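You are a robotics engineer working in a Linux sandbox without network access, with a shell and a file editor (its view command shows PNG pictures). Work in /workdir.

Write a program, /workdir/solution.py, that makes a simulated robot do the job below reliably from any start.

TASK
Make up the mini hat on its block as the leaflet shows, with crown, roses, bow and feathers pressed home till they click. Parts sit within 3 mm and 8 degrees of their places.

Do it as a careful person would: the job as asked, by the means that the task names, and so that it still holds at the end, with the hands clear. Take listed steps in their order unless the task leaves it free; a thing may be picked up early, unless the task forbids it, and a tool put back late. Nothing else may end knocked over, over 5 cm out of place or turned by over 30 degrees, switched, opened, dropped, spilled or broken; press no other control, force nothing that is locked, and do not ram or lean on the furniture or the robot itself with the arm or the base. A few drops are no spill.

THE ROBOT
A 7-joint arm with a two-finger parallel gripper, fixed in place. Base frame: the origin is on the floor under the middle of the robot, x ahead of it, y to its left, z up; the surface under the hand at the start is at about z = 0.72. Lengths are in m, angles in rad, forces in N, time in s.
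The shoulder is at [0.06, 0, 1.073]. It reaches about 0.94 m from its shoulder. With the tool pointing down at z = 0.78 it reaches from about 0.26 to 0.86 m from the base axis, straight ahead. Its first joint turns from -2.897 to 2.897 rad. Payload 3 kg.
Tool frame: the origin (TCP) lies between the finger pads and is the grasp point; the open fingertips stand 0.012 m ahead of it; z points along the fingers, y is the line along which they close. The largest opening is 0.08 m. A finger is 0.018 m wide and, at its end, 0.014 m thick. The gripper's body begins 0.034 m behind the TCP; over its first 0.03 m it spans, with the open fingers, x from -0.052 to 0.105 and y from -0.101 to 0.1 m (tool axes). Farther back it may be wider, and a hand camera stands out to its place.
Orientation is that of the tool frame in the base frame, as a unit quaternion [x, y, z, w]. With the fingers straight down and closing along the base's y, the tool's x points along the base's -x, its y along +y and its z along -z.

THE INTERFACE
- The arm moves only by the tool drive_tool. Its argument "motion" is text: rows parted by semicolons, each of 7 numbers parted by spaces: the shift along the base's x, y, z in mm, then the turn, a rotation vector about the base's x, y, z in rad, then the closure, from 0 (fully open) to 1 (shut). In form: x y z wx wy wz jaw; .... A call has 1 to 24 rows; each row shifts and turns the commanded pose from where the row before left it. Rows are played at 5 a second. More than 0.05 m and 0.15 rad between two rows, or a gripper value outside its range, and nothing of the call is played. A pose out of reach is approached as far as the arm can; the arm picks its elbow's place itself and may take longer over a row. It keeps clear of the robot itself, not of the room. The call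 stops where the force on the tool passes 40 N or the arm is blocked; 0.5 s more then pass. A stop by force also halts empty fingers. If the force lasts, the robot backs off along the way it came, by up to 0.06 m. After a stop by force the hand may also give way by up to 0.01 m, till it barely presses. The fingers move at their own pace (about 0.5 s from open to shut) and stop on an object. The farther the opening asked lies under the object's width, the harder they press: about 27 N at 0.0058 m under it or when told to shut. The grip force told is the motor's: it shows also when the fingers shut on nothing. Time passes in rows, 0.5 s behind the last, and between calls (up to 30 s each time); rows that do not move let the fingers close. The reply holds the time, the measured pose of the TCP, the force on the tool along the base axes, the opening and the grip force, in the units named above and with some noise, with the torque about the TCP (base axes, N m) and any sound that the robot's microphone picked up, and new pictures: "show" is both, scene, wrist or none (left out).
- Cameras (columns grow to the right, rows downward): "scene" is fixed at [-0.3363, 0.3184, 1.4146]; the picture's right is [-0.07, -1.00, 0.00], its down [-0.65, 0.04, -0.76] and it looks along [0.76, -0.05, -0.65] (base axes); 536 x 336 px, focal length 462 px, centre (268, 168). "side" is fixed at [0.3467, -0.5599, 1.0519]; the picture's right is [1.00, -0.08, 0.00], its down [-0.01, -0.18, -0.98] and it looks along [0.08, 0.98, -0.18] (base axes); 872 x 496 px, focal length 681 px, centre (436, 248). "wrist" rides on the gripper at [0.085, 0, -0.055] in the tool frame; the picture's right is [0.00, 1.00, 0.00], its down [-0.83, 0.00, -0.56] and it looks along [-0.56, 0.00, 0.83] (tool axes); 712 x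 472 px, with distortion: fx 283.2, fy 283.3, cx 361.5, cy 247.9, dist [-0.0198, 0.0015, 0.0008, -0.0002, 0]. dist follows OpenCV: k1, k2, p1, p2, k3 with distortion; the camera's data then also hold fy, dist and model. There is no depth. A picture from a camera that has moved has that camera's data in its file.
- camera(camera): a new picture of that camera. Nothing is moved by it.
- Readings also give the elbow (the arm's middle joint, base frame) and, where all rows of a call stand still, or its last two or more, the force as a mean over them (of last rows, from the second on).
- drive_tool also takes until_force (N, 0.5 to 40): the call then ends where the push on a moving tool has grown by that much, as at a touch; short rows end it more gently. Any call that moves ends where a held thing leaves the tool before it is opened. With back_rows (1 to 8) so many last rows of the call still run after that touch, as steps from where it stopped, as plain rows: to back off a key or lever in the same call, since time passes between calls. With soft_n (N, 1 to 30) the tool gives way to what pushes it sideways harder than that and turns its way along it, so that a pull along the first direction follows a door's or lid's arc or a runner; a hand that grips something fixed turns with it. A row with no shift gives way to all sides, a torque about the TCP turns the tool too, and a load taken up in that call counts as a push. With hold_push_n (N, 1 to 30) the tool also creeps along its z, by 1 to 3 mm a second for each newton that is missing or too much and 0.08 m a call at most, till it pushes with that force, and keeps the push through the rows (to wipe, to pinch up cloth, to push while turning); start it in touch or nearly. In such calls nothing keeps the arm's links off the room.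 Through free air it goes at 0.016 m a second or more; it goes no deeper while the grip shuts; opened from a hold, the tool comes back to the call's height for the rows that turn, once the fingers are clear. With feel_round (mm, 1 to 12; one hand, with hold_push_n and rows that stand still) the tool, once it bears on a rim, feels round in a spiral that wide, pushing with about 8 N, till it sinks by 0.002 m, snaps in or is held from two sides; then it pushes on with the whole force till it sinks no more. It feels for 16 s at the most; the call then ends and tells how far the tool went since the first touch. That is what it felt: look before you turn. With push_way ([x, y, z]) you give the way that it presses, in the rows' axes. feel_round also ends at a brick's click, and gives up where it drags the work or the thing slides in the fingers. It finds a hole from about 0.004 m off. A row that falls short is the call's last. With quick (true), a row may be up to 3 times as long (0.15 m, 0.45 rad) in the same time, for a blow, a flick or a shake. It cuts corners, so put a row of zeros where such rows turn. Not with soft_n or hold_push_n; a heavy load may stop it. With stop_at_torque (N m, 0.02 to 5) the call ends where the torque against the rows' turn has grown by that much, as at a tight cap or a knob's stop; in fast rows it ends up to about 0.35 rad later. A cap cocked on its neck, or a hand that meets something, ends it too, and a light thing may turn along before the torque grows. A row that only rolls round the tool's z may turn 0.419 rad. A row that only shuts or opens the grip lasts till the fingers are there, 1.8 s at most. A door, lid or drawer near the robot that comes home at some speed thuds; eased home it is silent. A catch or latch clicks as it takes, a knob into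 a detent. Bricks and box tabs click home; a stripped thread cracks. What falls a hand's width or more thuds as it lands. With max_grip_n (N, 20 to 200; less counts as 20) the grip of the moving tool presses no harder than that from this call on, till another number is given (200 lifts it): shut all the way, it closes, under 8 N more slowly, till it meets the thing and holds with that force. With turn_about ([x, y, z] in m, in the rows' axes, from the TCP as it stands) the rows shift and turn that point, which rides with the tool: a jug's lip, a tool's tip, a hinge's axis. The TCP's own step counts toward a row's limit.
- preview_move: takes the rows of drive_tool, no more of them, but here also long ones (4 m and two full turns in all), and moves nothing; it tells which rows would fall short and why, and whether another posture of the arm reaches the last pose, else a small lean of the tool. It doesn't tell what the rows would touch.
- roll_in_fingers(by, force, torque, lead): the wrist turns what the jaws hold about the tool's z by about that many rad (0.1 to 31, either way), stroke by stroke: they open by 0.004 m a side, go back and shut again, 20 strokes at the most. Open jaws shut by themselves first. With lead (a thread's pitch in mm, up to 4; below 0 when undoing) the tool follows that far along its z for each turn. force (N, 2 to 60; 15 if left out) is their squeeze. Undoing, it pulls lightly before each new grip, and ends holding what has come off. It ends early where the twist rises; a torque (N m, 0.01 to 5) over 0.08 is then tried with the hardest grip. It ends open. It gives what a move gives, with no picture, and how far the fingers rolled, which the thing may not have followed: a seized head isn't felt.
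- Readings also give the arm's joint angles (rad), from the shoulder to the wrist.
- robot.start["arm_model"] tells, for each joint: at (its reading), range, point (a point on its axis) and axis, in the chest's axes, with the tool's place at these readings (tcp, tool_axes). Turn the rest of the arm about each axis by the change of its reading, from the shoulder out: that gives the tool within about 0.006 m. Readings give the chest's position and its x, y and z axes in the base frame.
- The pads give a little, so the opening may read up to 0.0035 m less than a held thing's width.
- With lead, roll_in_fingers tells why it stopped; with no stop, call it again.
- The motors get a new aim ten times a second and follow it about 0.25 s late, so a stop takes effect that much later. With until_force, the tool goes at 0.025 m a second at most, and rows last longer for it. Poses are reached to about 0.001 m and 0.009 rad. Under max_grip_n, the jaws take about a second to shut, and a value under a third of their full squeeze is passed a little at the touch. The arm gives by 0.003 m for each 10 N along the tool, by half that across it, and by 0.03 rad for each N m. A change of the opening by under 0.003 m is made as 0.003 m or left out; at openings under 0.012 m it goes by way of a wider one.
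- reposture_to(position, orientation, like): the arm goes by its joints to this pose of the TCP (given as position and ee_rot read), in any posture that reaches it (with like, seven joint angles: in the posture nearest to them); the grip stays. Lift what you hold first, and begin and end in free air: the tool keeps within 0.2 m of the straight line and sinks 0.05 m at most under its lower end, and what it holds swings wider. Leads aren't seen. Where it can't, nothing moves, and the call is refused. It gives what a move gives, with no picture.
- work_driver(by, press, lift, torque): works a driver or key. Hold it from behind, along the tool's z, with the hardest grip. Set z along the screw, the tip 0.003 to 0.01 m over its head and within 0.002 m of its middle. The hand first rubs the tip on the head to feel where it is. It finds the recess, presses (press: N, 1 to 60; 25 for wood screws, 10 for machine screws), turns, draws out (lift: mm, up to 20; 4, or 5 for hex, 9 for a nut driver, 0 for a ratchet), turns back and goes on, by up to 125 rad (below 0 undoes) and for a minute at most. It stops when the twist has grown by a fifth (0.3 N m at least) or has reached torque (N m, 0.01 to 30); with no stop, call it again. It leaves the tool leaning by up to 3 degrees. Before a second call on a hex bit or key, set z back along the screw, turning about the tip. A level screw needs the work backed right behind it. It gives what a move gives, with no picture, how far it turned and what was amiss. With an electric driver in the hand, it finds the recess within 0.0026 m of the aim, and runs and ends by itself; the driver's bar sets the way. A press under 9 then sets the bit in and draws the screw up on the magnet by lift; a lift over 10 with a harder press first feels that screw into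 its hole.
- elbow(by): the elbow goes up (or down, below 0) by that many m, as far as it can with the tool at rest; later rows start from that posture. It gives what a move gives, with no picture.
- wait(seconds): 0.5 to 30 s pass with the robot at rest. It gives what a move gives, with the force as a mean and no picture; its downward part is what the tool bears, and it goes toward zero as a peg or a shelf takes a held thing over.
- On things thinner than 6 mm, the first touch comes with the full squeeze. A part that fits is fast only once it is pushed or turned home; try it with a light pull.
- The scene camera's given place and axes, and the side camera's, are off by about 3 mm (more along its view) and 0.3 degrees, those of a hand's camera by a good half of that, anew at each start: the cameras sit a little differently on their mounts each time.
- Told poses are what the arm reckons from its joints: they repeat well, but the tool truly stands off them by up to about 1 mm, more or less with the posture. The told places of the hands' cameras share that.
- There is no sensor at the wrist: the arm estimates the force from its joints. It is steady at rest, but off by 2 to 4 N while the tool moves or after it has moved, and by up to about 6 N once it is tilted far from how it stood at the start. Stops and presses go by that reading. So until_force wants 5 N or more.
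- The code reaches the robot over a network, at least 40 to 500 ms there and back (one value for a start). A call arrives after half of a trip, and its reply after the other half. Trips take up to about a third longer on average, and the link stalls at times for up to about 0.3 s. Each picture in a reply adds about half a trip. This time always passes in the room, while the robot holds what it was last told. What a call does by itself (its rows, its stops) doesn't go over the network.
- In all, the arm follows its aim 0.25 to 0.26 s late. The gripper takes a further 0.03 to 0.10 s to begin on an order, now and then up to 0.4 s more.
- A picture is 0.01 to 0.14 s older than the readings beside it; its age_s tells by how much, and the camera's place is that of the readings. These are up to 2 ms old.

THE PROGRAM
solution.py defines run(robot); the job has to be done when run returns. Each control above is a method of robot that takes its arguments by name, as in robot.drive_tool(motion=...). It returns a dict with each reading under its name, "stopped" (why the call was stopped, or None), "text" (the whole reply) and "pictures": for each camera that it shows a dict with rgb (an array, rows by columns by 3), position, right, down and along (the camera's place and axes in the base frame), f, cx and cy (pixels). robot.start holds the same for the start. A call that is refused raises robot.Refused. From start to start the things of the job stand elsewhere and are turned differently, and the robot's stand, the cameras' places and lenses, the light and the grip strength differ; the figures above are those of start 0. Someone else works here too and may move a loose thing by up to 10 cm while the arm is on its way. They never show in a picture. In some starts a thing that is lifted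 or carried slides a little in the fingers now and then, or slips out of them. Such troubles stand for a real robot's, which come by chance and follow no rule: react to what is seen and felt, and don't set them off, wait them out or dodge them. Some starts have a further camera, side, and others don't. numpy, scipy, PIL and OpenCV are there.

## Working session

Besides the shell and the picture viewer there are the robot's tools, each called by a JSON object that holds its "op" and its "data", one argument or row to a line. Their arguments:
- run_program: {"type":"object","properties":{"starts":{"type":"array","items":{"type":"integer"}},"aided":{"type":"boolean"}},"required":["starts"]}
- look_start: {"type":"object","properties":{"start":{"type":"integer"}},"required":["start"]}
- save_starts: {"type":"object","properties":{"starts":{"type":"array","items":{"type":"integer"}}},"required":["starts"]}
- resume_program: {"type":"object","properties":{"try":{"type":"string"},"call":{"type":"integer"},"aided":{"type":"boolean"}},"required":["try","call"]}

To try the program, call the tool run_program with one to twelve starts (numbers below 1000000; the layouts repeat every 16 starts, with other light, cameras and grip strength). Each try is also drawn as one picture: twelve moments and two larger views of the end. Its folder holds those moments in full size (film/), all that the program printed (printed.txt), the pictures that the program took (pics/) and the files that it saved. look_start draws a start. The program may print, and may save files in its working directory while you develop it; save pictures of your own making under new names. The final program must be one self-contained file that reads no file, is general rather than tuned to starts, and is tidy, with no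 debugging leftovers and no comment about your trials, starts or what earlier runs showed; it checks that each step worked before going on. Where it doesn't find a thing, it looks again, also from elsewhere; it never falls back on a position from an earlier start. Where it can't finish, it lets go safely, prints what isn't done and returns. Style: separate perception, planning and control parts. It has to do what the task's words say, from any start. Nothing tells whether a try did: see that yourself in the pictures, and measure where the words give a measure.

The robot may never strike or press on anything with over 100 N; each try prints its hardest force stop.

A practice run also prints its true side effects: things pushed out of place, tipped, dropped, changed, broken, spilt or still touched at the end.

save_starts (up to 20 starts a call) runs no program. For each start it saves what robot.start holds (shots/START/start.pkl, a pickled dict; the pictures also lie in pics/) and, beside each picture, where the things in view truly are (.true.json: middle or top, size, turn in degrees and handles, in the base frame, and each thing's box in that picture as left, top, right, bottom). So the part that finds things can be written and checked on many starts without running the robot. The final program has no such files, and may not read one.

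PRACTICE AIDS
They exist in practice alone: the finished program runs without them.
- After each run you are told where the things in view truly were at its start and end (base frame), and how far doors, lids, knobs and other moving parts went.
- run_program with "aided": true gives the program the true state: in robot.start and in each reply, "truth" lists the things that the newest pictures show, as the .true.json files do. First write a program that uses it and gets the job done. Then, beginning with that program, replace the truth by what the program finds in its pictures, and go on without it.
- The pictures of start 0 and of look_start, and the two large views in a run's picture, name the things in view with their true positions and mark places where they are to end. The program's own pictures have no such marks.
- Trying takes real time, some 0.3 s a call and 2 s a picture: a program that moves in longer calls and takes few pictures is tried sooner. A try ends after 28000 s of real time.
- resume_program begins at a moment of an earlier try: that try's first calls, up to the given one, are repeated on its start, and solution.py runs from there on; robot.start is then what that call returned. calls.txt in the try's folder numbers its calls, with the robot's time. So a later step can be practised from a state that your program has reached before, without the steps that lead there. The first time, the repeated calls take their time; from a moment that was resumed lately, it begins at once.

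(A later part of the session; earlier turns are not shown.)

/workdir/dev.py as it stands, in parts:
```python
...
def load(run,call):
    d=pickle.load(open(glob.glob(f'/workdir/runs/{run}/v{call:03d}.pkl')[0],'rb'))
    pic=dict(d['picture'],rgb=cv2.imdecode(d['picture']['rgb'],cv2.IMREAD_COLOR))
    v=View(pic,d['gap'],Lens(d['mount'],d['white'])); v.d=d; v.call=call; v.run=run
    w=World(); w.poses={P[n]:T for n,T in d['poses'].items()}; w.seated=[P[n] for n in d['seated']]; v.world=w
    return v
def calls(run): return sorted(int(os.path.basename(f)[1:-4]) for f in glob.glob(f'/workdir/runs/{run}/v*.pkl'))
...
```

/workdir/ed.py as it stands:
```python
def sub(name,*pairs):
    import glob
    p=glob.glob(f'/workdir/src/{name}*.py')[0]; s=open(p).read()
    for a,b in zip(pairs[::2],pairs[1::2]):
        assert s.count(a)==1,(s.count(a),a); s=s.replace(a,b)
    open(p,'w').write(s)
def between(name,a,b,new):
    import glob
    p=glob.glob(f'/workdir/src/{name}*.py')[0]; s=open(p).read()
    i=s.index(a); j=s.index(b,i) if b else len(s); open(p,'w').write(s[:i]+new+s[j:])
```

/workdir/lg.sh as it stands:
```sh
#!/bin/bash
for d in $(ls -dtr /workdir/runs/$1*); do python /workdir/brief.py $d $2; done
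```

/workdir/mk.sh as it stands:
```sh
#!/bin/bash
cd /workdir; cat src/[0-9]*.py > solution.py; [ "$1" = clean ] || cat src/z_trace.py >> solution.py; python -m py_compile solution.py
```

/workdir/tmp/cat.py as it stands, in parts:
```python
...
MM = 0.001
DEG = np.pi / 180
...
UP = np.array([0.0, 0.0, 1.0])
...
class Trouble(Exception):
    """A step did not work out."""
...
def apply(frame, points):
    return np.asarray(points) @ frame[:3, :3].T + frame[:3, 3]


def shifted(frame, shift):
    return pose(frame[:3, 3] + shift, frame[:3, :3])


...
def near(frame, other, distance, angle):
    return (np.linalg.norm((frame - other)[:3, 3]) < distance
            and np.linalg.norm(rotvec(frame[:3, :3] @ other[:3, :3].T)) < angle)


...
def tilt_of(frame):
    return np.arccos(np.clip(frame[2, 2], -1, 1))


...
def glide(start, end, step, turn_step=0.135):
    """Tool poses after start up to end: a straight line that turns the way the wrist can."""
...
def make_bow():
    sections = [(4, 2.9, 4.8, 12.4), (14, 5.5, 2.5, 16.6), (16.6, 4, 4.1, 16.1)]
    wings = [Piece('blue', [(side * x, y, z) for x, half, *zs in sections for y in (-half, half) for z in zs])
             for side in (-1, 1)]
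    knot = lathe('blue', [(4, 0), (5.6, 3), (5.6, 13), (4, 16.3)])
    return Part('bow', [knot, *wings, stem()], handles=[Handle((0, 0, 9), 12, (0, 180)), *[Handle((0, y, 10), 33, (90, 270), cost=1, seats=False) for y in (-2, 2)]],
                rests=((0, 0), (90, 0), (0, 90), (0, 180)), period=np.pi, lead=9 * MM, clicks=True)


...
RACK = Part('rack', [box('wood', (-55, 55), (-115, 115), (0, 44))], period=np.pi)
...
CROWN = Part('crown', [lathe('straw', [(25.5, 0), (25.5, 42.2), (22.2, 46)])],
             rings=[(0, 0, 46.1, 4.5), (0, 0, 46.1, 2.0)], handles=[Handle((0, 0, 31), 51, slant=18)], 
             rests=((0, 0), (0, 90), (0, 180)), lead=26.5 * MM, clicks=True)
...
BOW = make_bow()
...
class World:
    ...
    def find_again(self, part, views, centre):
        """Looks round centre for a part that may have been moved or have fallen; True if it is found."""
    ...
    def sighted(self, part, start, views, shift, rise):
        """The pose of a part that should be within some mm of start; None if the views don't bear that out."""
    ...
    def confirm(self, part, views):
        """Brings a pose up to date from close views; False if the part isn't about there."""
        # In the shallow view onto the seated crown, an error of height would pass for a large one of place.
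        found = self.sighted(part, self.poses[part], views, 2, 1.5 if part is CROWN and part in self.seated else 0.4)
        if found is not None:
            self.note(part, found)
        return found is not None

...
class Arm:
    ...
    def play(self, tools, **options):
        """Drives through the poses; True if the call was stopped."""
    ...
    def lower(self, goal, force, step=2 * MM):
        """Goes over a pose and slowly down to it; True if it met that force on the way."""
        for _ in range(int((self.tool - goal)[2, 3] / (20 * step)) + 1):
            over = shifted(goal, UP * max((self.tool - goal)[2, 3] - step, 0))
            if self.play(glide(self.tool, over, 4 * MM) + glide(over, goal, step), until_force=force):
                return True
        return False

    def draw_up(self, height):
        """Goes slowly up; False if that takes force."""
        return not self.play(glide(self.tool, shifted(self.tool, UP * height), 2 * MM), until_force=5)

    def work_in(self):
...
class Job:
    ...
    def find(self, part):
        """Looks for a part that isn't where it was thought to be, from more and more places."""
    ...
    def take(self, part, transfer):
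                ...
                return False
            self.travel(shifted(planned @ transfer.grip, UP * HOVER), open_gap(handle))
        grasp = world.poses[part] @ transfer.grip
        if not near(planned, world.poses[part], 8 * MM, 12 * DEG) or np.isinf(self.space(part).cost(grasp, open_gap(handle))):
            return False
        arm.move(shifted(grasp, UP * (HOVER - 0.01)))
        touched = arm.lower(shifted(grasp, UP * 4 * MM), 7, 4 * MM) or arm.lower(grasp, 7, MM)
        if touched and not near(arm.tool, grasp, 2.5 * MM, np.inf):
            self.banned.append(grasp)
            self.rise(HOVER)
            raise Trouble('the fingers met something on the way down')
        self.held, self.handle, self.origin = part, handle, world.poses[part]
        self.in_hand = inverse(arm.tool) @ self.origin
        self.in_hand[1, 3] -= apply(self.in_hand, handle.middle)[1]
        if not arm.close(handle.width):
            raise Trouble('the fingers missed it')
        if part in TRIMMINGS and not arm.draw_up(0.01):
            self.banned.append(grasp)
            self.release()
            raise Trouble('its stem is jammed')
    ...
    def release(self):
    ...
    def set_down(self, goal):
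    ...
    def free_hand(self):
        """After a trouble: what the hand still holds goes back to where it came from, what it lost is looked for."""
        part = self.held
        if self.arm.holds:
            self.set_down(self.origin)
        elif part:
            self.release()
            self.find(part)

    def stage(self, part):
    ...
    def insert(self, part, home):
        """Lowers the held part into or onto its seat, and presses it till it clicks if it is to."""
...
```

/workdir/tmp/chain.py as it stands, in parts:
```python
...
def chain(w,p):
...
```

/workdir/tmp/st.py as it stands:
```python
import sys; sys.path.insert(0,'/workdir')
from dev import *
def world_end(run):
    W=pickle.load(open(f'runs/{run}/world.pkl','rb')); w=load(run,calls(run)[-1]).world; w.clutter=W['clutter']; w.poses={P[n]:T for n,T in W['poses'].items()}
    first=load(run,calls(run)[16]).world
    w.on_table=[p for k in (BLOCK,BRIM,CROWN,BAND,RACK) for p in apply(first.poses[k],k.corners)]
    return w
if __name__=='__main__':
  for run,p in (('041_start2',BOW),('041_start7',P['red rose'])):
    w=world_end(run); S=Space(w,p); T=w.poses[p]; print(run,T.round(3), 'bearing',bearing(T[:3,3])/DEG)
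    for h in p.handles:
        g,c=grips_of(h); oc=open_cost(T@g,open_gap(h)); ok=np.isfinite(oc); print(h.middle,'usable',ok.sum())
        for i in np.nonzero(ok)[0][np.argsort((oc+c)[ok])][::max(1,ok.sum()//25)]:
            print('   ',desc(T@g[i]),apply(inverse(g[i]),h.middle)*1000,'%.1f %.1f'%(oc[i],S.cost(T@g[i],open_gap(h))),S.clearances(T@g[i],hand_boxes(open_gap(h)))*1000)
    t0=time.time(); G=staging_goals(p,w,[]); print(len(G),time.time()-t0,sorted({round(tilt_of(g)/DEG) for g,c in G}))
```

```bash
cd /workdir && grep -B3 "> release" runs/040_start10/log.txt | grep -B1 "'until_force': 5} UF" | cut -c1-150; python - <<'E'
from ed import *
sub('60','''        """Goes slowly up; False if that takes force."""
        return not self.play(glide(self.tool, shifted(self.tool, UP * height), 2 * MM), until_force=5)
''','''        """Goes slowly up; False if that takes force. A single stop may come from the friction of the joints."""
        goal = shifted(self.tool, UP * height)
        return any(not self.play(glide(self.tool, goal, 2 * MM), until_force=5) or near(self.tool, goal, height / 2, np.inf)
                   for _ in range(2))
''')
sub('70','''            self.banned.append(grasp)
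            self.release()
            raise Trouble('its stem is jammed')
''','''            self.banned.append(grasp)
            arm.lower(grasp, 7)
            raise Trouble('its stem is jammed')
''',
'''        """After a trouble: what the hand still holds goes back to where it came from, what it lost is looked for."""
        part = self.held
        if self.arm.holds:
            self.set_down(self.origin)
        elif part:
            self.release()
            self.find(part)
''','''        """After a trouble: what the hand still holds goes back to where it came from, and is looked for afresh."""
        part = self.held
        if self.arm.holds:
            self.set_down(self.origin)
        elif part:
            self.release()
        if part:
            self.find(part)
''')
sub('40','''        found = self.sighted(part, self.poses[part], views, 2, 1.5 if part is CROWN and part in self.seated else 0.4)
''','''        rise = 1.5 if part is CROWN and part in self.seated else 0.0 if part is RACK else 0.4
        found = self.sighted(part, self.poses[part], views, 2, rise)
''')
sub('10',"rests=((0, 0), (90, 0), (0, 90), (0, 180))","rests=((0, 0), (0, 38), (90, 0), (0, 90), (105, 0), (0, 180))")
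E
cat > tmp/ch4.py <<'E'
import sys; sys.path.insert(0,'/workdir'); sys.path.insert(0,'/workdir/tmp')
from chain import *
w=world_end('042_start2'); print(*chain(w,BOW))
w=world_end('042_start12'); vs=[load('042_start12',c) for c in calls('042_start12') if c>255][:3]; print(w.find_again(BOW,vs,np.array([.44,.18,.77])), (apply(w.poses[BOW],BOW.middle)*1000).round(1), tilt_of(w.poses[BOW])/DEG); print(*chain(w,BOW))
E
grep -n -A8 "DROP bow" runs/042_start12/log.txt | cut -c1-80 | tail -3; python tmp/ch4.py
```

```text
   #203 312s [405.2 285.0 781.2 y94 l0] F [1.1, -0.9, 4.3] g11.4 q-0.20    
   #204 314s [405.4 284.8 787.3 y94 l0] F [0.4, 1.2, 0.9] g11.4 q-0.21  {'until_force': 5} UF 
319-   #240 373s [443.8 178.4 881.4 y48 l13] F [-0.3, -1.2, -0.8] g17.9 q-0.02  
320-> find bow
321-   #242 374s [443.8 178.3 940.6 y48 l13] F [0.3, -2.1, 0.0] g17.9 q-0.02    
table(t105 c35.7 y-36 t25>y66 t50 50s) table(t90 c8.9 y67 t15>y119 t0 37s) hole(t0 c6.2 y-59 t52>y93 t37 1s) seat(t0 c0.6 y1 t0>y2 t0 0s)
True [441.7 177.2 774.4] 38.00000000000005
seat(t0 c2.1 y46 t13>y-12 t24 0s)
```

```bash
cd /workdir && ./mk.sh
```

```text
(no output)
```

{"op": "run_program", "data": {
  "starts": [114,116,117,119,122,123],
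  "aided": true
}}

```text
start 114: the program ran to its end; ended at 506 s after 318 calls; force stops 0; side effects: none; picture: runs/043_start114/film.png
truly, at the start (base frame, m): hat block middle [0.316, 0.468, 0.749], turned -165.0 degrees; straw hat brim middle [0.046, 0.618, 0.729], turned -139.0 degrees; hat band middle [0.122, 0.494, 0.726], turned 72.0 degrees; pearl hatpin middle [0.229, 0.315, 0.725], turned 39.0 degrees; straw hat crown middle [0.185, 0.388, 0.743], turned 73.0 degrees; hat feather middle [0.499, 0.42, 0.799], turned -50.0 degrees; hat rose middle [0.395, 0.263, 0.769], turned -50.0 degrees; hat rose middle [0.402, 0.348, 0.769], turned -50.0 degrees; hat rose middle [0.356, 0.309, 0.769], turned -50.0 degrees; hat bow middle [0.441, 0.302, 0.768], turned -50.0 degrees; hat feather middle [0.537, 0.374, 0.799], turned -50.0 degrees; trimmings block middle [0.444, 0.344, 0.742], turned -50.0 degrees
truly, at the end (base frame, m): hat block middle [0.316, 0.468, 0.749], turned -165.0 degrees; straw hat brim middle [0.316, 0.468, 0.757], turned 61.0 degrees; hat band middle [0.316, 0.468, 0.759], turned 12.0 degrees; pearl hatpin middle [0.316, 0.468, 0.79], turned -103.0 degrees; straw hat crown middle [0.316, 0.468, 0.775], turned 45.0 degrees; hat feather middle [0.273, 0.451, 0.798], turned 63.0 degrees; hat rose middle [0.304, 0.417, 0.767], turned 62.0 degrees; hat rose middle [0.347, 0.426, 0.767], turned 61.0 degrees; hat rose middle [0.368, 0.464, 0.767], turned 61.0 degrees; hat bow middle [0.352, 0.505, 0.766], turned -118.0 degrees; hat feather middle [0.314, 0.525, 0.798], turned 61.0 degrees; trimmings block middle [0.444, 0.343, 0.742], turned -50.0 degrees; mini hat leaflet middle [0.478, 0.653, 0.853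], turned -45.0 degrees
The hat is made up.

start 116: the program ran to its end; ended at 542 s after 300 calls; force stops 0; side effects: none; picture: runs/043_start116/film.png
truly, at the start (base frame, m): hat block middle [0.362, 0.442, 0.749], turned 82.0 degrees; straw hat brim middle [0.155, 0.55, 0.729], turned -90.0 degrees; hat band middle [0.257, 0.692, 0.726], turned -168.0 degrees; pearl hatpin middle [0.551, 0.194, 0.725], turned -65.0 degrees; straw hat crown middle [0.287, 0.317, 0.743], turned -145.0 degrees; hat feather middle [0.542, 0.384, 0.799], turned -41.0 degrees; hat rose middle [0.464, 0.213, 0.769], turned -41.0 degrees; hat rose middle [0.458, 0.298, 0.769], turned -41.0 degrees; hat rose middle [0.418, 0.253, 0.769], turned -41.0 degrees; hat bow middle [0.503, 0.259, 0.768], turned -41.0 degrees; hat feather middle [0.587, 0.345, 0.799], turned -41.0 degrees; trimmings block middle [0.5, 0.301, 0.742], turned -41.0 degrees; mini hat leaflet middle [0.571, 0.596, 0.853], turned -45.0 degrees
truly, at the end (base frame, m): hat block middle [0.362, 0.442, 0.749], turned 82.0 degrees; straw hat brim middle [0.362, 0.443, 0.757], turned 26.0 degrees; hat band middle [0.362, 0.443, 0.759], turned 82.0 degrees; pearl hatpin middle [0.362, 0.443, 0.79], turned -124.0 degrees; straw hat crown middle [0.362, 0.443, 0.775], turned -88.0 degrees; hat feather middle [0.394, 0.491, 0.798], turned 26.0 degrees; hat rose middle [0.323, 0.409, 0.767], turned 26.0 degrees; hat rose middle [0.363, 0.391, 0.767], turned 26.0 degrees; hat rose middle [0.403, 0.41, 0.767], turned 26.0 degrees; hat bow middle [0.413, 0.453, 0.766], turned -154.0 degrees; hat feather middle [0.317, 0.454, 0.798], turned 27.0 degrees; trimmings block middle [0.5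, 0.301, 0.742], turned -41.0 degrees; mini hat leaflet middle [0.571, 0.596, 0.853], turned -45.0 degrees
The hat is made up.

start 117: the program ran to its end; ended at 448 s after 299 calls; force stops 0; side effects: none; picture: runs/043_start117/film.png
truly, at the start (base frame, m): hat block middle [0.194, 0.453, 0.749], turned 126.0 degrees; straw hat brim middle [-0.032, 0.419, 0.729], turned 19.0 degrees; hat band middle [0.022, 0.6, 0.726], turned 105.0 degrees; pearl hatpin middle [0.308, 0.378, 0.725], turned -28.0 degrees; straw hat crown middle [0.249, 0.596, 0.743], turned 56.0 degrees; hat feather middle [0.361, 0.625, 0.799], turned 22.0 degrees; hat rose middle [0.476, 0.477, 0.769], turned 22.0 degrees; hat rose middle [0.398, 0.511, 0.769], turned 22.0 degrees; hat rose middle [0.42, 0.455, 0.769], turned 22.0 degrees; hat bow middle [0.454, 0.533, 0.768], turned 22.0 degrees; hat feather middle [0.416, 0.647, 0.799], turned 22.0 degrees; trimmings block middle [0.415, 0.55, 0.742], turned 22.0 degrees
truly, at the end (base frame, m): hat block middle [0.194, 0.453, 0.749], turned 126.0 degrees; straw hat brim middle [0.194, 0.453, 0.757], turned 74.0 degrees; hat band middle [0.193, 0.453, 0.759], turned 74.0 degrees; pearl hatpin middle [0.194, 0.453, 0.79], turned -93.0 degrees; straw hat crown middle [0.194, 0.453, 0.775], turned -21.0 degrees; hat feather middle [0.179, 0.509, 0.798], turned 73.0 degrees; hat rose middle [0.192, 0.401, 0.767], turned 73.0 degrees; hat rose middle [0.233, 0.419, 0.767], turned 74.0 degrees; hat rose middle [0.245, 0.461, 0.767], turned 74.0 degrees; hat bow middle [0.221, 0.498, 0.766], turned 75.0 degrees; hat feather middle [0.155, 0.428, 0.798], turned 73.0 degrees; trimmings block middle [0.415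, 0.55, 0.742], turned 22.0 degrees; mini hat leaflet middle [0.18, 0.789, 0.853], turned 0.0 degrees
The hat is made up.

start 119: the program crashed; ended at 1153 s after 657 calls; force stops 1, the hardest at 48 N; side effects: none; picture: runs/043_start119/film.png
truly, at the start (base frame, m): hat block middle [0.377, 0.398, 0.749], turned 132.0 degrees; straw hat brim middle [0.218, 0.556, 0.729], turned 54.0 degrees; hat band middle [0.387, 0.744, 0.726], turned -93.0 degrees; pearl hatpin middle [0.407, 0.293, 0.725], turned 115.0 degrees; straw hat crown middle [0.489, 0.537, 0.743], turned -49.0 degrees; hat feather middle [0.604, 0.332, 0.799], turned -24.0 degrees; hat rose middle [0.58, 0.146, 0.769], turned -24.0 degrees; hat rose middle [0.55, 0.225, 0.769], turned -24.0 degrees; hat rose middle [0.525, 0.17, 0.769], turned -24.0 degrees; hat bow middle [0.605, 0.201, 0.768], turned -24.0 degrees; hat feather middle [0.659, 0.308, 0.799], turned -24.0 degrees; trimmings block middle [0.589, 0.24, 0.742], turned -24.0 degrees
truly, at the end (base frame, m): hat block middle [0.429, 0.422, 0.749], turned 130.0 degrees; straw hat brim middle [0.507, 0.275, 0.764], turned 125.0 degrees; hat band middle [0.506, 0.276, 0.764], turned 3.0 degrees; pearl hatpin middle [0.407, 0.258, 0.725], turned 34.0 degrees; straw hat crown middle [0.5, 0.28, 0.78], turned 84.0 degrees; hat feather middle [0.607, 0.331, 0.799], turned -24.0 degrees; hat rose middle [0.197, 0.522, 0.734], turned 138.0 degrees; hat rose middle [0.55, 0.225, 0.769], turned -19.0 degrees; hat rose middle [0.526, 0.17, 0.769], turned -24.0 degrees; hat bow middle [0.605, 0.2, 0.768], turned -24.0 degrees; hat feather middle [0.663, 0.306, 0.799], turned -25.0 degrees; little balloon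 middle [0.074, 0.654, 0.763], turned -45.0 degrees; little balloon middle [0.117, 0.697, 0.763], turned -45.0 degrees; brass pole middle [0.03, 0.698, 0.788], turned -45.0 degrees; little balloon middle [0.159, 0.739, 0.763], turned -45.0 degrees; brass pole middle [0.073, 0.74, 0.788], turned -45.0 degrees
brim: the hat has been moved
red rose: it did not click
red rose: it did not click
red rose: it did not click
red rose: it does not go home
red rose: the hand was stopped on its way
red rose: it did not click
red rose: it did not click
red rose: it did not click
red rose: it does not go home
red rose: the hat has been moved
Traceback (most recent call last):
  File "solution.py", line 1801, in run
    try: _run(_Robot(robot))
         ~~~~^^^^^^^^^^^^^^^
  File "solution.py", line 1719, in run
    job.work()
    ~~~~~~~~^^
  File "solution.py", line 1407, in work
    self.attempt(self.mount, part)
    ~~~~~~~~~~~~^^^^^^^^^^^^^^^^^^
  File "solution.py", line 1415, in attempt
    return step(part)
  File "solution.py", line 1764, in g
    t0 = _tm.process_time(); r = f(s, *a, **k)
                                 ~^^^^^^^^^^^^
  File "solution.py", line 1630, in mount
    self.put_on(part)
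    ~~~~~~~~~~~^^^^^^
  File "solution.py", line 1648, in put_on
    seat = self.line_up(part)
  File "solution.py", line 1764, in g
    t0 = _tm.process_time(); r = f(s, *a, **k)
                                 ~^^^^^^^^^^^^
  File "solution.py", line 1670, in line_up
    self.find(base)
    ~~~~~~~~~^^^^^^
  File "solution.py", line 1764, in g
    t0 = _tm.process_time(); r = f(s, *a, **k)
                                 ~^^^^^^^^^^^^
  File "solution.py", line 1515, in find
    self.survey()
    ~~~~~~~~~~~^^
  File "solution.py", line 1764, in g
    t0 = _tm.process_time(); r = f(s, *a, **k)
                                 ~^^^^^^^^^^^^
  File "solution.py", line 1471, in survey
    arm.move(tool, 0.045)
    ~~~~~~~~^^^^^^^^^^^^^
  File "solution.py", line 1340, in move
    if self.play(glide(self.tool, goal, step)):
       ~~~~~~~~~^^^^^^^^^^^^^^^^^^^^^^^^^^^^^^
  File "solution.py", line 1309, in play
    self.reply = self.robot.drive_tool(motion=self.motion(tools), **options)
                 ~~~~~~~~~~~~~~~~~~~~~^^^^^^^^^^^^^^^^^^^^^^^^^^^^^^^^^^^^^^
  File "solution.py", line 1742, in call
    if r.get('t', 0) > _state.get('cap', 1150): raise SystemError('dev cap')
                                                ^^^^^^^^^^^^^^^^^^^^^^^^^^^^
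SystemError: dev cap

start 122: the program ran to its end; ended at 497 s after 319 calls; force stops 0; side effects: none; picture: runs/043_start122/film.png
truly, at the start (base frame, m): hat block middle [0.229, 0.363, 0.749], turned 42.0 degrees; straw hat brim middle [0.075, 0.528, 0.729], turned 62.0 degrees; hat band middle [0.185, 0.644, 0.726], turned -71.0 degrees; pearl hatpin middle [0.411, 0.524, 0.725], turned -145.0 degrees; straw hat crown middle [0.367, 0.452, 0.743], turned -118.0 degrees; hat feather middle [0.456, 0.407, 0.799], turned -46.0 degrees; hat rose middle [0.362, 0.244, 0.769], turned -46.0 degrees; hat rose middle [0.364, 0.329, 0.769], turned -46.0 degrees; hat rose middle [0.321, 0.288, 0.769], turned -46.0 degrees; hat bow middle [0.406, 0.286, 0.768], turned -46.0 degrees; hat feather middle [0.498, 0.363, 0.799], turned -46.0 degrees; trimmings block middle [0.407, 0.328, 0.742], turned -46.0 degrees
truly, at the end (base frame, m): hat block middle [0.229, 0.363, 0.749], turned 42.0 degrees; straw hat brim middle [0.228, 0.362, 0.757], turned 77.0 degrees; hat band middle [0.228, 0.362, 0.759], turned -85.0 degrees; pearl hatpin middle [0.228, 0.362, 0.79], turned -75.0 degrees; straw hat crown middle [0.228, 0.362, 0.775], turned -146.0 degrees; hat feather middle [0.191, 0.334, 0.798], turned 77.0 degrees; hat rose middle [0.23, 0.31, 0.767], turned 77.0 degrees; hat rose middle [0.269, 0.33, 0.767], turned 77.0 degrees; hat rose middle [0.279, 0.373, 0.767], turned 80.0 degrees; hat bow middle [0.253, 0.408, 0.766], turned -101.0 degrees; hat feather middle [0.21, 0.417, 0.798], turned 79.0 degrees; trimmings block middle [0.407, 0.328, 0.742], turned -46.0 degrees; mini hat leaflet middle [0.425, 0.688, 0.853], turned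 -44.0 degrees
The hat is made up.

start 123: the program ran to its end; ended at 495 s after 297 calls; force stops 0; side effects: none; picture: runs/043_start123/film.png
truly, at the start (base frame, m): hat block middle [0.431, 0.328, 0.749], turned -75.0 degrees; straw hat brim middle [0.295, 0.498, 0.729], turned -51.0 degrees; hat band middle [0.527, 0.515, 0.726], turned 125.0 degrees; pearl hatpin middle [0.714, 0.362, 0.725], turned -97.0 degrees; straw hat crown middle [0.282, 0.684, 0.743], turned 74.0 degrees; hat feather middle [0.645, 0.294, 0.799], turned -36.0 degrees; hat rose middle [0.581, 0.118, 0.769], turned -36.0 degrees; hat rose middle [0.568, 0.202, 0.769], turned -36.0 degrees; hat rose middle [0.533, 0.154, 0.769], turned -36.0 degrees; hat bow middle [0.617, 0.167, 0.768], turned -36.0 degrees; hat feather middle [0.694, 0.259, 0.799], turned -36.0 degrees; little balloon middle [0.074, 0.654, 0.763], turned -45.0 degrees; little balloon middle [0.117, 0.697, 0.763], turned -45.0 degrees; little balloon middle [0.159, 0.739, 0.763], turned -45.0 degrees; brass pole middle [0.03, 0.698, 0.788], turned -45.0 degrees; little balloon middle [0.202, 0.781, 0.763], turned -45.0 degrees
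truly, at the end (base frame, m): hat block middle [0.431, 0.328, 0.749], turned -75.0 degrees; straw hat brim middle [0.43, 0.328, 0.757], turned 42.0 degrees; hat band middle [0.43, 0.328, 0.759], turned 122.0 degrees; pearl hatpin middle [0.43, 0.328, 0.79], turned -127.0 degrees; straw hat crown middle [0.43, 0.328, 0.775], turned 115.0 degrees; hat feather middle [0.384, 0.326, 0.798], turned 41.0 degrees; hat rose middle [0.402, 0.284, 0.767], turned 42.0 degrees; hat rose middle [0.446, 0.278, 0.767], turned 42.0 degrees; hat rose middle [0.478, 0.307, 0.767], turned 42.0 degrees; hat bow middle [0.477, 0.351, 0.766], turned -138.0 degrees; hat feather middle [0.447, 0.383, 0.798], turned 41.0 degrees; trimmings block middle [0.61, 0.208, 0.742], turned -36.0 degrees; mini hat leaflet middle [0.65, 0.607, 0.853], turned -45.0 degrees
The hat is made up.
```

```bash
cd /workdir; ./lg.sh 043 | cut -c1-200; cat brief.py
```

```text
== 043_start117 448s {} weak: 
   > stage pin
   !! The hat is made up.
   END cpu 72s views 61 calls 299
== 043_start123 495s {} weak: 
   > stage pin
   !! The hat is made up.
   END cpu 80s views 61 calls 297
== 043_start114 506s {'bow': 2} weak: cs pin 0.37
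   > stage pin
   !! The hat is made up.
   END cpu 75s views 64 calls 318
== 043_start122 497s {'yellow rose': 6} weak: cs left feather 0.34, c pin 0.27
   > stage pin
   > find pin
   !! The hat is made up.
   END cpu 87s views 64 calls 319
== 043_start116 542s {} weak: c left feather 0.31
   > stage pin
   !! The hat is made up.
   END cpu 79s views 61 calls 300
== 043_start119 1150s {'red rose': 8} weak: c pin 0.32, c block 0.14, c brim 0.44, cs brim 0.44, c brim 0.41, c brim 0.37, c brim 0.00, c rack 0.43, s pink rose 0.11, c red rose 0.00, s red rose 0.06,
   > stage pin
   > find pin
   > find block
   !! brim: the hat has been moved
   > stage band
   !! red rose: it did not click
   !! red rose: it did not click
   !! red rose: it did not click
   !! red rose: it does not go home
   > find red rose
   #299 489s [401.9 382.5 825.7 y30 l2] g25.4 q0.08   STOP stopped in row 2: the force on the tool passed its limit at 48 N (the readings are from after the stop); the commanded pose is now the
   !! red rose: the hand was stopped on its way
   > find red rose
   !! red rose: it did not click
   ... 29 ['SystemError: dev cap', 'END cpu 300s views 127 calls 657']
import sys,re
d=sys.argv[1]; L=open(d+'/log.txt').read().split('\n'); out=[]; part='survey'; probes={}; weak=[]
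for l in L:
    if l.startswith('> mount') or l.startswith('> stage'): part=l[8:]
    if l.startswith(('!!','Traceback','END','> find','> stage')) or 'Error' in l or 'REFUSED' in l or 'preview short' in l or 'out of reach,' in l or ('STOP' in l and 'it sank' not in l) or ("'heard'" in l and 'snap' not in l): out.append(re.sub(r"F \[.*?\] ",'',l.strip())[:190])
    if "'until_force': 5} UF" in l: probes[part]=probes.get(part,0)+1
    if 'feel_round' in l: probes[part+'*']=probes.get(part+'*',0)+1
    m=re.match(r'  (search|confirm|confirm_seated) (.*?) (True|False|\[).*m(\d\.\d\d)',l)
    if m and float(m[4])<.45: weak.append('%s %s %s'%(m[1][:1]+m[1][8:9],m[2],m[4]))
t=[l for l in L if l.startswith('   #') and 'preview' not in l]
print('==',d.split('/')[-1],t[-1].split()[1] if t else '',probes,'weak:',', '.join(weak)); 
for l in out[:int(sys.argv[2]) if len(sys.argv)>2 else 14]: print('  ',l)
if len(out)>14: print('   ...',len(out),out[-2:])
```

```bash
cd /workdir && ls && wc -l src/*.py && cat lg.sh sh.py && ls runs 2>/dev/null | tail -5
```

```text
__pycache__
base.py
brief.py
dev.py
dump.py
ed.py
geo.py
lg.sh
mk.sh
mont.py
par.sh
pics
runs
sh.py
shots
solution.py
src
start0
tmp
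   129 src/00_head.py
   178 src/10_models.py
   184 src/20_views.py
   118 src/30_fit.py
   349 src/40_search.py
   315 src/50_plan.py
   108 src/60_control.py
   342 src/70_job.py
    20 src/t_body.py
    34 src/t_dev.py
    31 src/t_drop.py
     9 src/t_hand.py
    18 src/t_inject.py
    10 src/t_jam.py
    22 src/t_near.py
    18 src/t_phys1.py
    22 src/t_phys2.py
    18 src/t_phys3.py
    13 src/t_phys4.py
    22 src/t_pin5.py
    14 src/t_post.py
    21 src/t_reach.py
    23 src/t_reach2.py
     8 src/t_stuck.py
    19 src/t_stuck2.py
    21 src/t_survey.py
    82 src/z_trace.py
  2148 total
#!/bin/bash
for d in $(ls -dtr /workdir/runs/$1*); do python /workdir/brief.py $d $2; done
import sys,re,glob
# sh.py run "start marker" n [nth] [a]: compact log; moves without events are hidden unless a is given
L=open(glob.glob(f'/workdir/runs/{sys.argv[1]}')[0]+'/log.txt').read().split('\n')
k=int(sys.argv[4]) if len(sys.argv)>4 else 0
i=[j for j,l in enumerate(L) if l.strip().startswith(sys.argv[2])][k]; n=0
for l in L[i:]:
    l=re.sub(r",? ?'stops so far': '[^']*'",'',l).replace('{}','').replace("{'show': 'wrist'}",'V').replace("'until_force': ",'uf'); l=re.sub(r' +',' ',l).rstrip()
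    if l.startswith(' #'):
        if len(sys.argv)<6 and not re.search("UF|STOP|heard|feel|short",l): 
            if ' V' in l: print('  ',l.split(' F ')[0])
            continue
        l=re.sub(r' q\S+','',l)
    print(l[:200]); n+=1
    if n>=int(sys.argv[3]): break
043_start116
043_start117
043_start119
043_start122
043_start123
```

```bash
cd /workdir && cat src/70_job.py
```

```text
# ======================================================================================
# The job
# ======================================================================================

ORDER = [BRIM, CROWN, BAND, *ROSES, BOW, *FEATHERS, PIN]


class Job:
    def __init__(self, robot):
        self.arm, self.world = Arm(robot), World()
        scene = robot.start['pictures']['scene']
        self.middle = scene['position'] + scene['along'] * (TABLE_Z - scene['position'][2]) / scene['along'][2]
        self.held = None        # the part in the fingers
        self.handle = None
        self.in_hand = None     # its pose in the tool frame
        self.origin = None      # where it was taken from
        self.banned = []        # tool poses that didn't work

    def work(self):
        self.survey()
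        if pin_gets_shut_in(self.world):
            self.attempt(self.stage, PIN)
        for part in ORDER:
            self.attempt(self.mount, part)
        self.withdraw()

    def attempt(self, step, part):
        """Repeats a step, from wherever the part has got to, till it has worked."""
        for _ in range(7):
            try:
                self.free_hand()
                return step(part)
            except Trouble as trouble:
                print(f'{part.name}: {trouble}')
        raise Hopeless(f'gave up on the {part.name}')

    def stand_down(self):
        """Leaves things safe when the job can't be finished."""
        with suppress(Trouble, self.arm.robot.Refused):
            if self.arm.holds:
                self.set_down(self.origin)
        with suppress(Trouble, self.arm.robot.Refused):
            if self.held:
                self.release()
            self.withdraw()

    # ---- Moving about ----

    def space(self, part=None):
        return Space(self.world, part or self.held, self.banned)

    def travel(self, goal, gap=None):
        """Goes up, across and down; on the way across the fingers go to the gap."""
        boxes = [hand_boxes(self.arm.gap), hand_boxes(gap or self.arm.gap)]
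        if self.held:
            boxes += [bounds(apply(self.in_hand, piece.corners)) for piece in self.held.pieces]
        up, over = self.space().route(self.arm.tool, goal, np.vstack(boxes))
        if not near(self.arm.tool, up, 2 * MM, np.inf):
            self.arm.move(up, 0.03)
        if gap:
            self.arm.set_gap(gap)
        self.arm.move(over, 0.03 if self.held else 0.045)
        if not near(over, goal, MM, np.inf):
            self.arm.move(goal, 0.02)

    def rise(self, height):
        self.arm.move(shifted(self.arm.tool, UP * height), 0.015)

    def withdraw(self):
        """Goes up clear of things, as far as the arm can."""
        with suppress(Trouble):
            self.rise(np.clip(SURVEY_Z - self.arm.tool[2, 3], 0, 0.1))

    def straighten(self):
        if abs(self.arm.elbow_drift()) > 0.3:
            self.withdraw()
            self.arm.straighten()

    # ---- Looking ----

    def survey(self):
        """Looks the table over from two arcs, and closely at the rack and at doubtful finds."""
        arm, world, views = self.arm, self.world, []
        arm.move(shifted(arm.tool, UP * max(0.0, SURVEY_Z - arm.tool[2, 3])))
        for tool in survey_stations(self.middle, arm.tool):
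            self.straighten()
            if arm.reaches([tool]):
                arm.move(tool, 0.045)
                views.append(arm.view())
        world.map_table(views, self.middle)
        if RACK in world.poses:
            close_views = self.look_round(apply(world.poses[RACK], RACK.middle), 4)
            world.confirm(RACK, close_views)
            views += close_views
        world.add_small_parts(views, self.middle)
        for part in list(world.hunches):
            if not self.look_for(part, [world.hunches.pop(part)], 2):
                world.poses.pop(part, None)
        for part in (CROWN, BAND, PIN):
            if part not in world.poses:
                self.look_for(part, blind_spots(world, views), 2)

    def look_round(self, target, count, part=None):
        views = []
        self.straighten()
        for tool in self.space(part).viewpoints(target):
            if len(views) < count and self.arm.reaches([tool]):
                with suppress(Trouble):
                    self.travel(tool)
                    views.append(self.arm.view())
        return views

    def look_for(self, part, places, count):
        """Looks at one place after the other, and straight at a doubtful find, till the part is found."""
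        def found_at(place):
            views = self.look_round(place, count, part)
            return bool(views) and self.world.find_again(part, views, place)

        hunches = self.world.hunches
        for place in places:
            hunches.pop(part, None)
            if found_at(place) or part in hunches and found_at(hunches.pop(part)):
                return True
        return False

    def find(self, part):
        """Looks for a part that isn't where it was thought to be, from more and more places."""
        poses = self.world.poses
        places = [apply(poses[thing], thing.middle) for thing in (part, RACK, BLOCK) if thing in poses]
        if self.look_for(part, [np.minimum(place, (1, 1, TABLE_Z + 0.05)) for place in places], 3):
            return
        self.survey()
        if part not in self.world.poses and not self.look_for(part, search_places(self.middle), 2):
            raise Hopeless(f'the {part.name} is nowhere to be seen')

    # ---- Handling ----

    def plan(self, part, goals, seating):
        """The best transfer that the arm can follow; None if there is none."""
        self.straighten()
        for _ in range(12):
            transfer = best_transfer(part, self.world.poses[part], goals, self.space(part), seating)
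            if transfer is None:
                return None
            grasp, release = self.world.poses[part] @ transfer.grip, transfer.goal @ transfer.grip
            way = [shifted(tool, UP * rise) for tool in (grasp, release) for rise in (0.1, 0, 0.1)]
            if self.arm.reaches(way):
                return transfer
            self.banned.append(release if self.arm.reaches(way[:3]) else grasp)
        return None

    def take(self, part, transfer):
        """Picks a part up; False if a close look shows that it lies elsewhere than was planned for."""
        arm, world, handle = self.arm, self.world, transfer.handle
        planned = world.poses[part]
        self.travel(shifted(planned @ transfer.grip, UP * HOVER), open_gap(handle))
        if not world.confirm(part, [arm.view()]):
            self.find(part)
            if not near(planned, world.poses[part], 3 * MM, 8 * DEG):
                return False
            self.travel(shifted(planned @ transfer.grip, UP * HOVER), open_gap(handle))
        grasp = world.poses[part] @ transfer.grip
        if not near(planned, world.poses[part], 8 * MM, 12 * DEG) or np.isinf(self.space(part).cost(grasp, open_gap(handle))):
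            return False
        arm.move(shifted(grasp, UP * (HOVER - 0.01)))
        touched = arm.lower(shifted(grasp, UP * 4 * MM), 7, 4 * MM) or arm.lower(grasp, 7, MM)
        if touched and not near(arm.tool, grasp, 2.5 * MM, np.inf):
            self.banned.append(grasp)
            self.rise(HOVER)
            raise Trouble('the fingers met something on the way down')
        self.held, self.handle, self.origin = part, handle, world.poses[part]
        self.in_hand = inverse(arm.tool) @ self.origin
        self.in_hand[1, 3] -= apply(self.in_hand, handle.middle)[1]
        if not arm.close(handle.width):
            raise Trouble('the fingers missed it')
        if part in TRIMMINGS and not arm.draw_up(0.01):
            self.banned.append(grasp)
            arm.lower(grasp, 7)
            raise Trouble('its stem is jammed')
        arm.move(shifted(grasp, UP * 0.03), 0.015)
        if self.check_hold(arm.view()) > 7 * MM:
            raise Trouble('it has slid in the fingers')
        return True

    def check_hold(self, view):
        """Sights the held part; gives how far it has slid."""
        before, self.in_hand = self.in_hand, held_pose(self.held, self.in_hand, self.handle, view)
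        self.world.poses[self.held] = view.tool @ self.in_hand
        return np.linalg.norm(apply(self.in_hand - before, self.handle.middle))

    def release(self):
        arm, part, tool = self.arm, self.held, self.arm.tool
        self.world.poses[part], self.held = tool @ self.in_hand, None
        arm.open(max(open_gap(self.handle) if part is CROWN else release_gap(self.handle), arm.gap + 4 * MM))
        if part is CROWN and abs((inverse(tool) @ arm.tool)[1, 3]) > 2 * MM:
            # The hand is drawn aside: a pad clings, and is stripped off downward.
            arm.lower(shifted(arm.tool, -UP * 0.011), 30)
        self.rise(HOVER)

    def set_down(self, goal):
        tool = goal @ inverse(self.in_hand)
        if not near(self.arm.tool, tool, 3 * MM, 5 * DEG):
            self.travel(shifted(tool, UP * 0.025))
            hole = self.world.hole_at(goal)
            if hole is not None and self.held in TRIMMINGS:
                tool = shifted(tool, self.find_hole(shifted(tool, UP * (hole[2] + self.held.lead - goal[2, 3]))))
            self.arm.lower(tool, 6, 3 * MM)
        self.release()

    def free_hand(self):
        """After a trouble: what the hand still holds goes back to where it came from, and is looked for afresh."""
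        part = self.held
        if self.arm.holds:
            self.set_down(self.origin)
        elif part:
            self.release()
        if part:
            self.find(part)

    def stage(self, part):
        """Lays a part down where it can be taken up the right way for its seat."""
        for _ in range(4):
            if part not in self.world.poses:
                self.find(part)
            transfer = (self.plan(part, hole_goals(part, self.world), False)
                        or self.plan(part, staging_goals(part, self.world, self.banned), False))
            if transfer is None:
                self.banned.clear()
                self.find(part)
                raise Trouble('the hand has no way to take it')
            if self.take(part, transfer):
                self.set_down(transfer.goal)
                if part in TRIMMINGS or not self.world.confirm(part, [self.arm.view()]):
                    self.find(part)
                return
        raise Trouble('it keeps turning up elsewhere')

    def mount(self, part):
        for _ in range(6):
            for thing in (seat_of(part)[0], part):
                if thing not in self.world.poses:
                    self.find(thing)
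            transfer = self.plan(part, seat_goals(part, self.world), True)
            if transfer is None:
                self.stage(part)
            elif self.take(part, transfer):
                self.put_on(part)
                self.release()
                return self.check_seat(part)
        raise Trouble('it keeps turning up elsewhere')

    def check_seat(self, part):
        world = self.world
        if world.confirm_seated(part, [self.arm.view()]):
            return
        if world.confirm_seated(part, self.look_round(apply(world.poses[part], part.middle), 3, part)):
            return
        if not self.arm.clicked:
            raise Trouble('it does not sit in its place')
        world.seated.append(part)

    def put_on(self, part):
        """Brings the held part home, with a fresh look after each miss."""
        for _ in range(1 if part is PIN else 3):    # a pin that has missed may have turned in the fingers
            seat = self.line_up(part)
            try:
                return self.insert(part, seat @ inverse(self.in_hand))
            except Missed as miss:
                print(f'{part.name}: {miss}')
                self.rise(max(0.0, (seat - self.arm.tool @ self.in_hand)[2, 3] + part.lead + 0.016))
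        raise Trouble('it does not go home')

    def line_up(self, part):
        """Brings the held part over its seat and sights both; gives the pose that the part is to reach."""
        base = seat_of(part)[0]
        for _ in range(4):
            goal, _ = best_goal(self.space(), self.handle, inverse(self.in_hand), seat_goals(part, self.world))
            if goal is None:
                raise Trouble('it cannot reach its seat as it is held')
            seat, tool = inverse(self.world.poses[base]) @ goal, goal @ inverse(self.in_hand)
            peek = -38 * MM * unit(tool[:3, 0] * (1, 1, 0)) * (part is BRIM)
            self.travel(shifted(tool, UP * (part.lead + 0.016) + peek))
            view = self.arm.view()
            self.check_hold(view)
            if not self.world.confirm(base, [view]):
                self.set_down(self.origin)
                self.find(base)
                raise Trouble('the hat has been moved')
            goal = self.world.poses[base] @ seat
            if near(goal @ inverse(self.in_hand), tool, 4 * MM, 5 * DEG):
                return goal
        raise Trouble('it keeps sliding in the fingers')

    def insert(self, part, home):
        """Lowers the held part into or onto its seat, and presses it till it clicks if it is to."""
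        def short_by(height):
            return not arm.clicked and arm.tool[2, 3] > home[2, 3] + height

        arm = self.arm
        arm.clicked = False
        if part is PIN or part in TRIMMINGS:
            home = shifted(home, self.find_hole(shifted(home, UP * (part.lead - part.drop))))
        else:
            arm.move(shifted(home, UP * (part.lead + 6 * MM)))
        for force in (7,) if part is PIN else (7, 9, 12):
            if short_by(0 if force == 7 else 2.5 * MM):
                arm.lower(shifted(home, -UP * MM), force, 3 * MM)
        if short_by(2.5 * MM) and part is not PIN:
            arm.work_in()
        for force in (8, 15, 22, 30):
            if part.clicks and not arm.clicked:
                arm.lower(shifted(arm.tool, -UP * (4 + 0.4 * force) * MM), force)
        if part.clicks and not arm.clicked:
            raise Missed('it did not click')
        if short_by(part.lead / 2):
            raise Missed('it sticks half way')

    def find_hole(self, mouth):
        """Probes about a tool pose that should have the tip at a hole's mouth; gives the shift at which it has."""
        arm, misses = self.arm, []
        for _ in range(12):
            tool = shifted(mouth, next_probe(mouth, misses))
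            arm.lower(shifted(tool, UP * ((arm.tool - tool)[2, 3] - (4 if misses else 10) * MM)), 5, 4 * MM)
            arm.lower(shifted(tool, -UP * 6.5 * MM), 5, 1.5 * MM)
            shift = (arm.tool - mouth)[:3, 3]
            if arm.clicked or shift[2] < -4 * MM:
                return shift * (1, 1, 0)
            misses.append(shift)
            self.rise(8 * MM)
        raise Missed('its tip did not find the hole')


def run(robot):
    job = Job(robot)
    try:
        job.work()
        print('The hat is made up.')
    except (Trouble, Hopeless, robot.Refused) as trouble:
        job.stand_down()
        print(f'Stopped: {trouble}. Not done:', ', '.join(part.name for part in ORDER if part not in job.world.seated))
```

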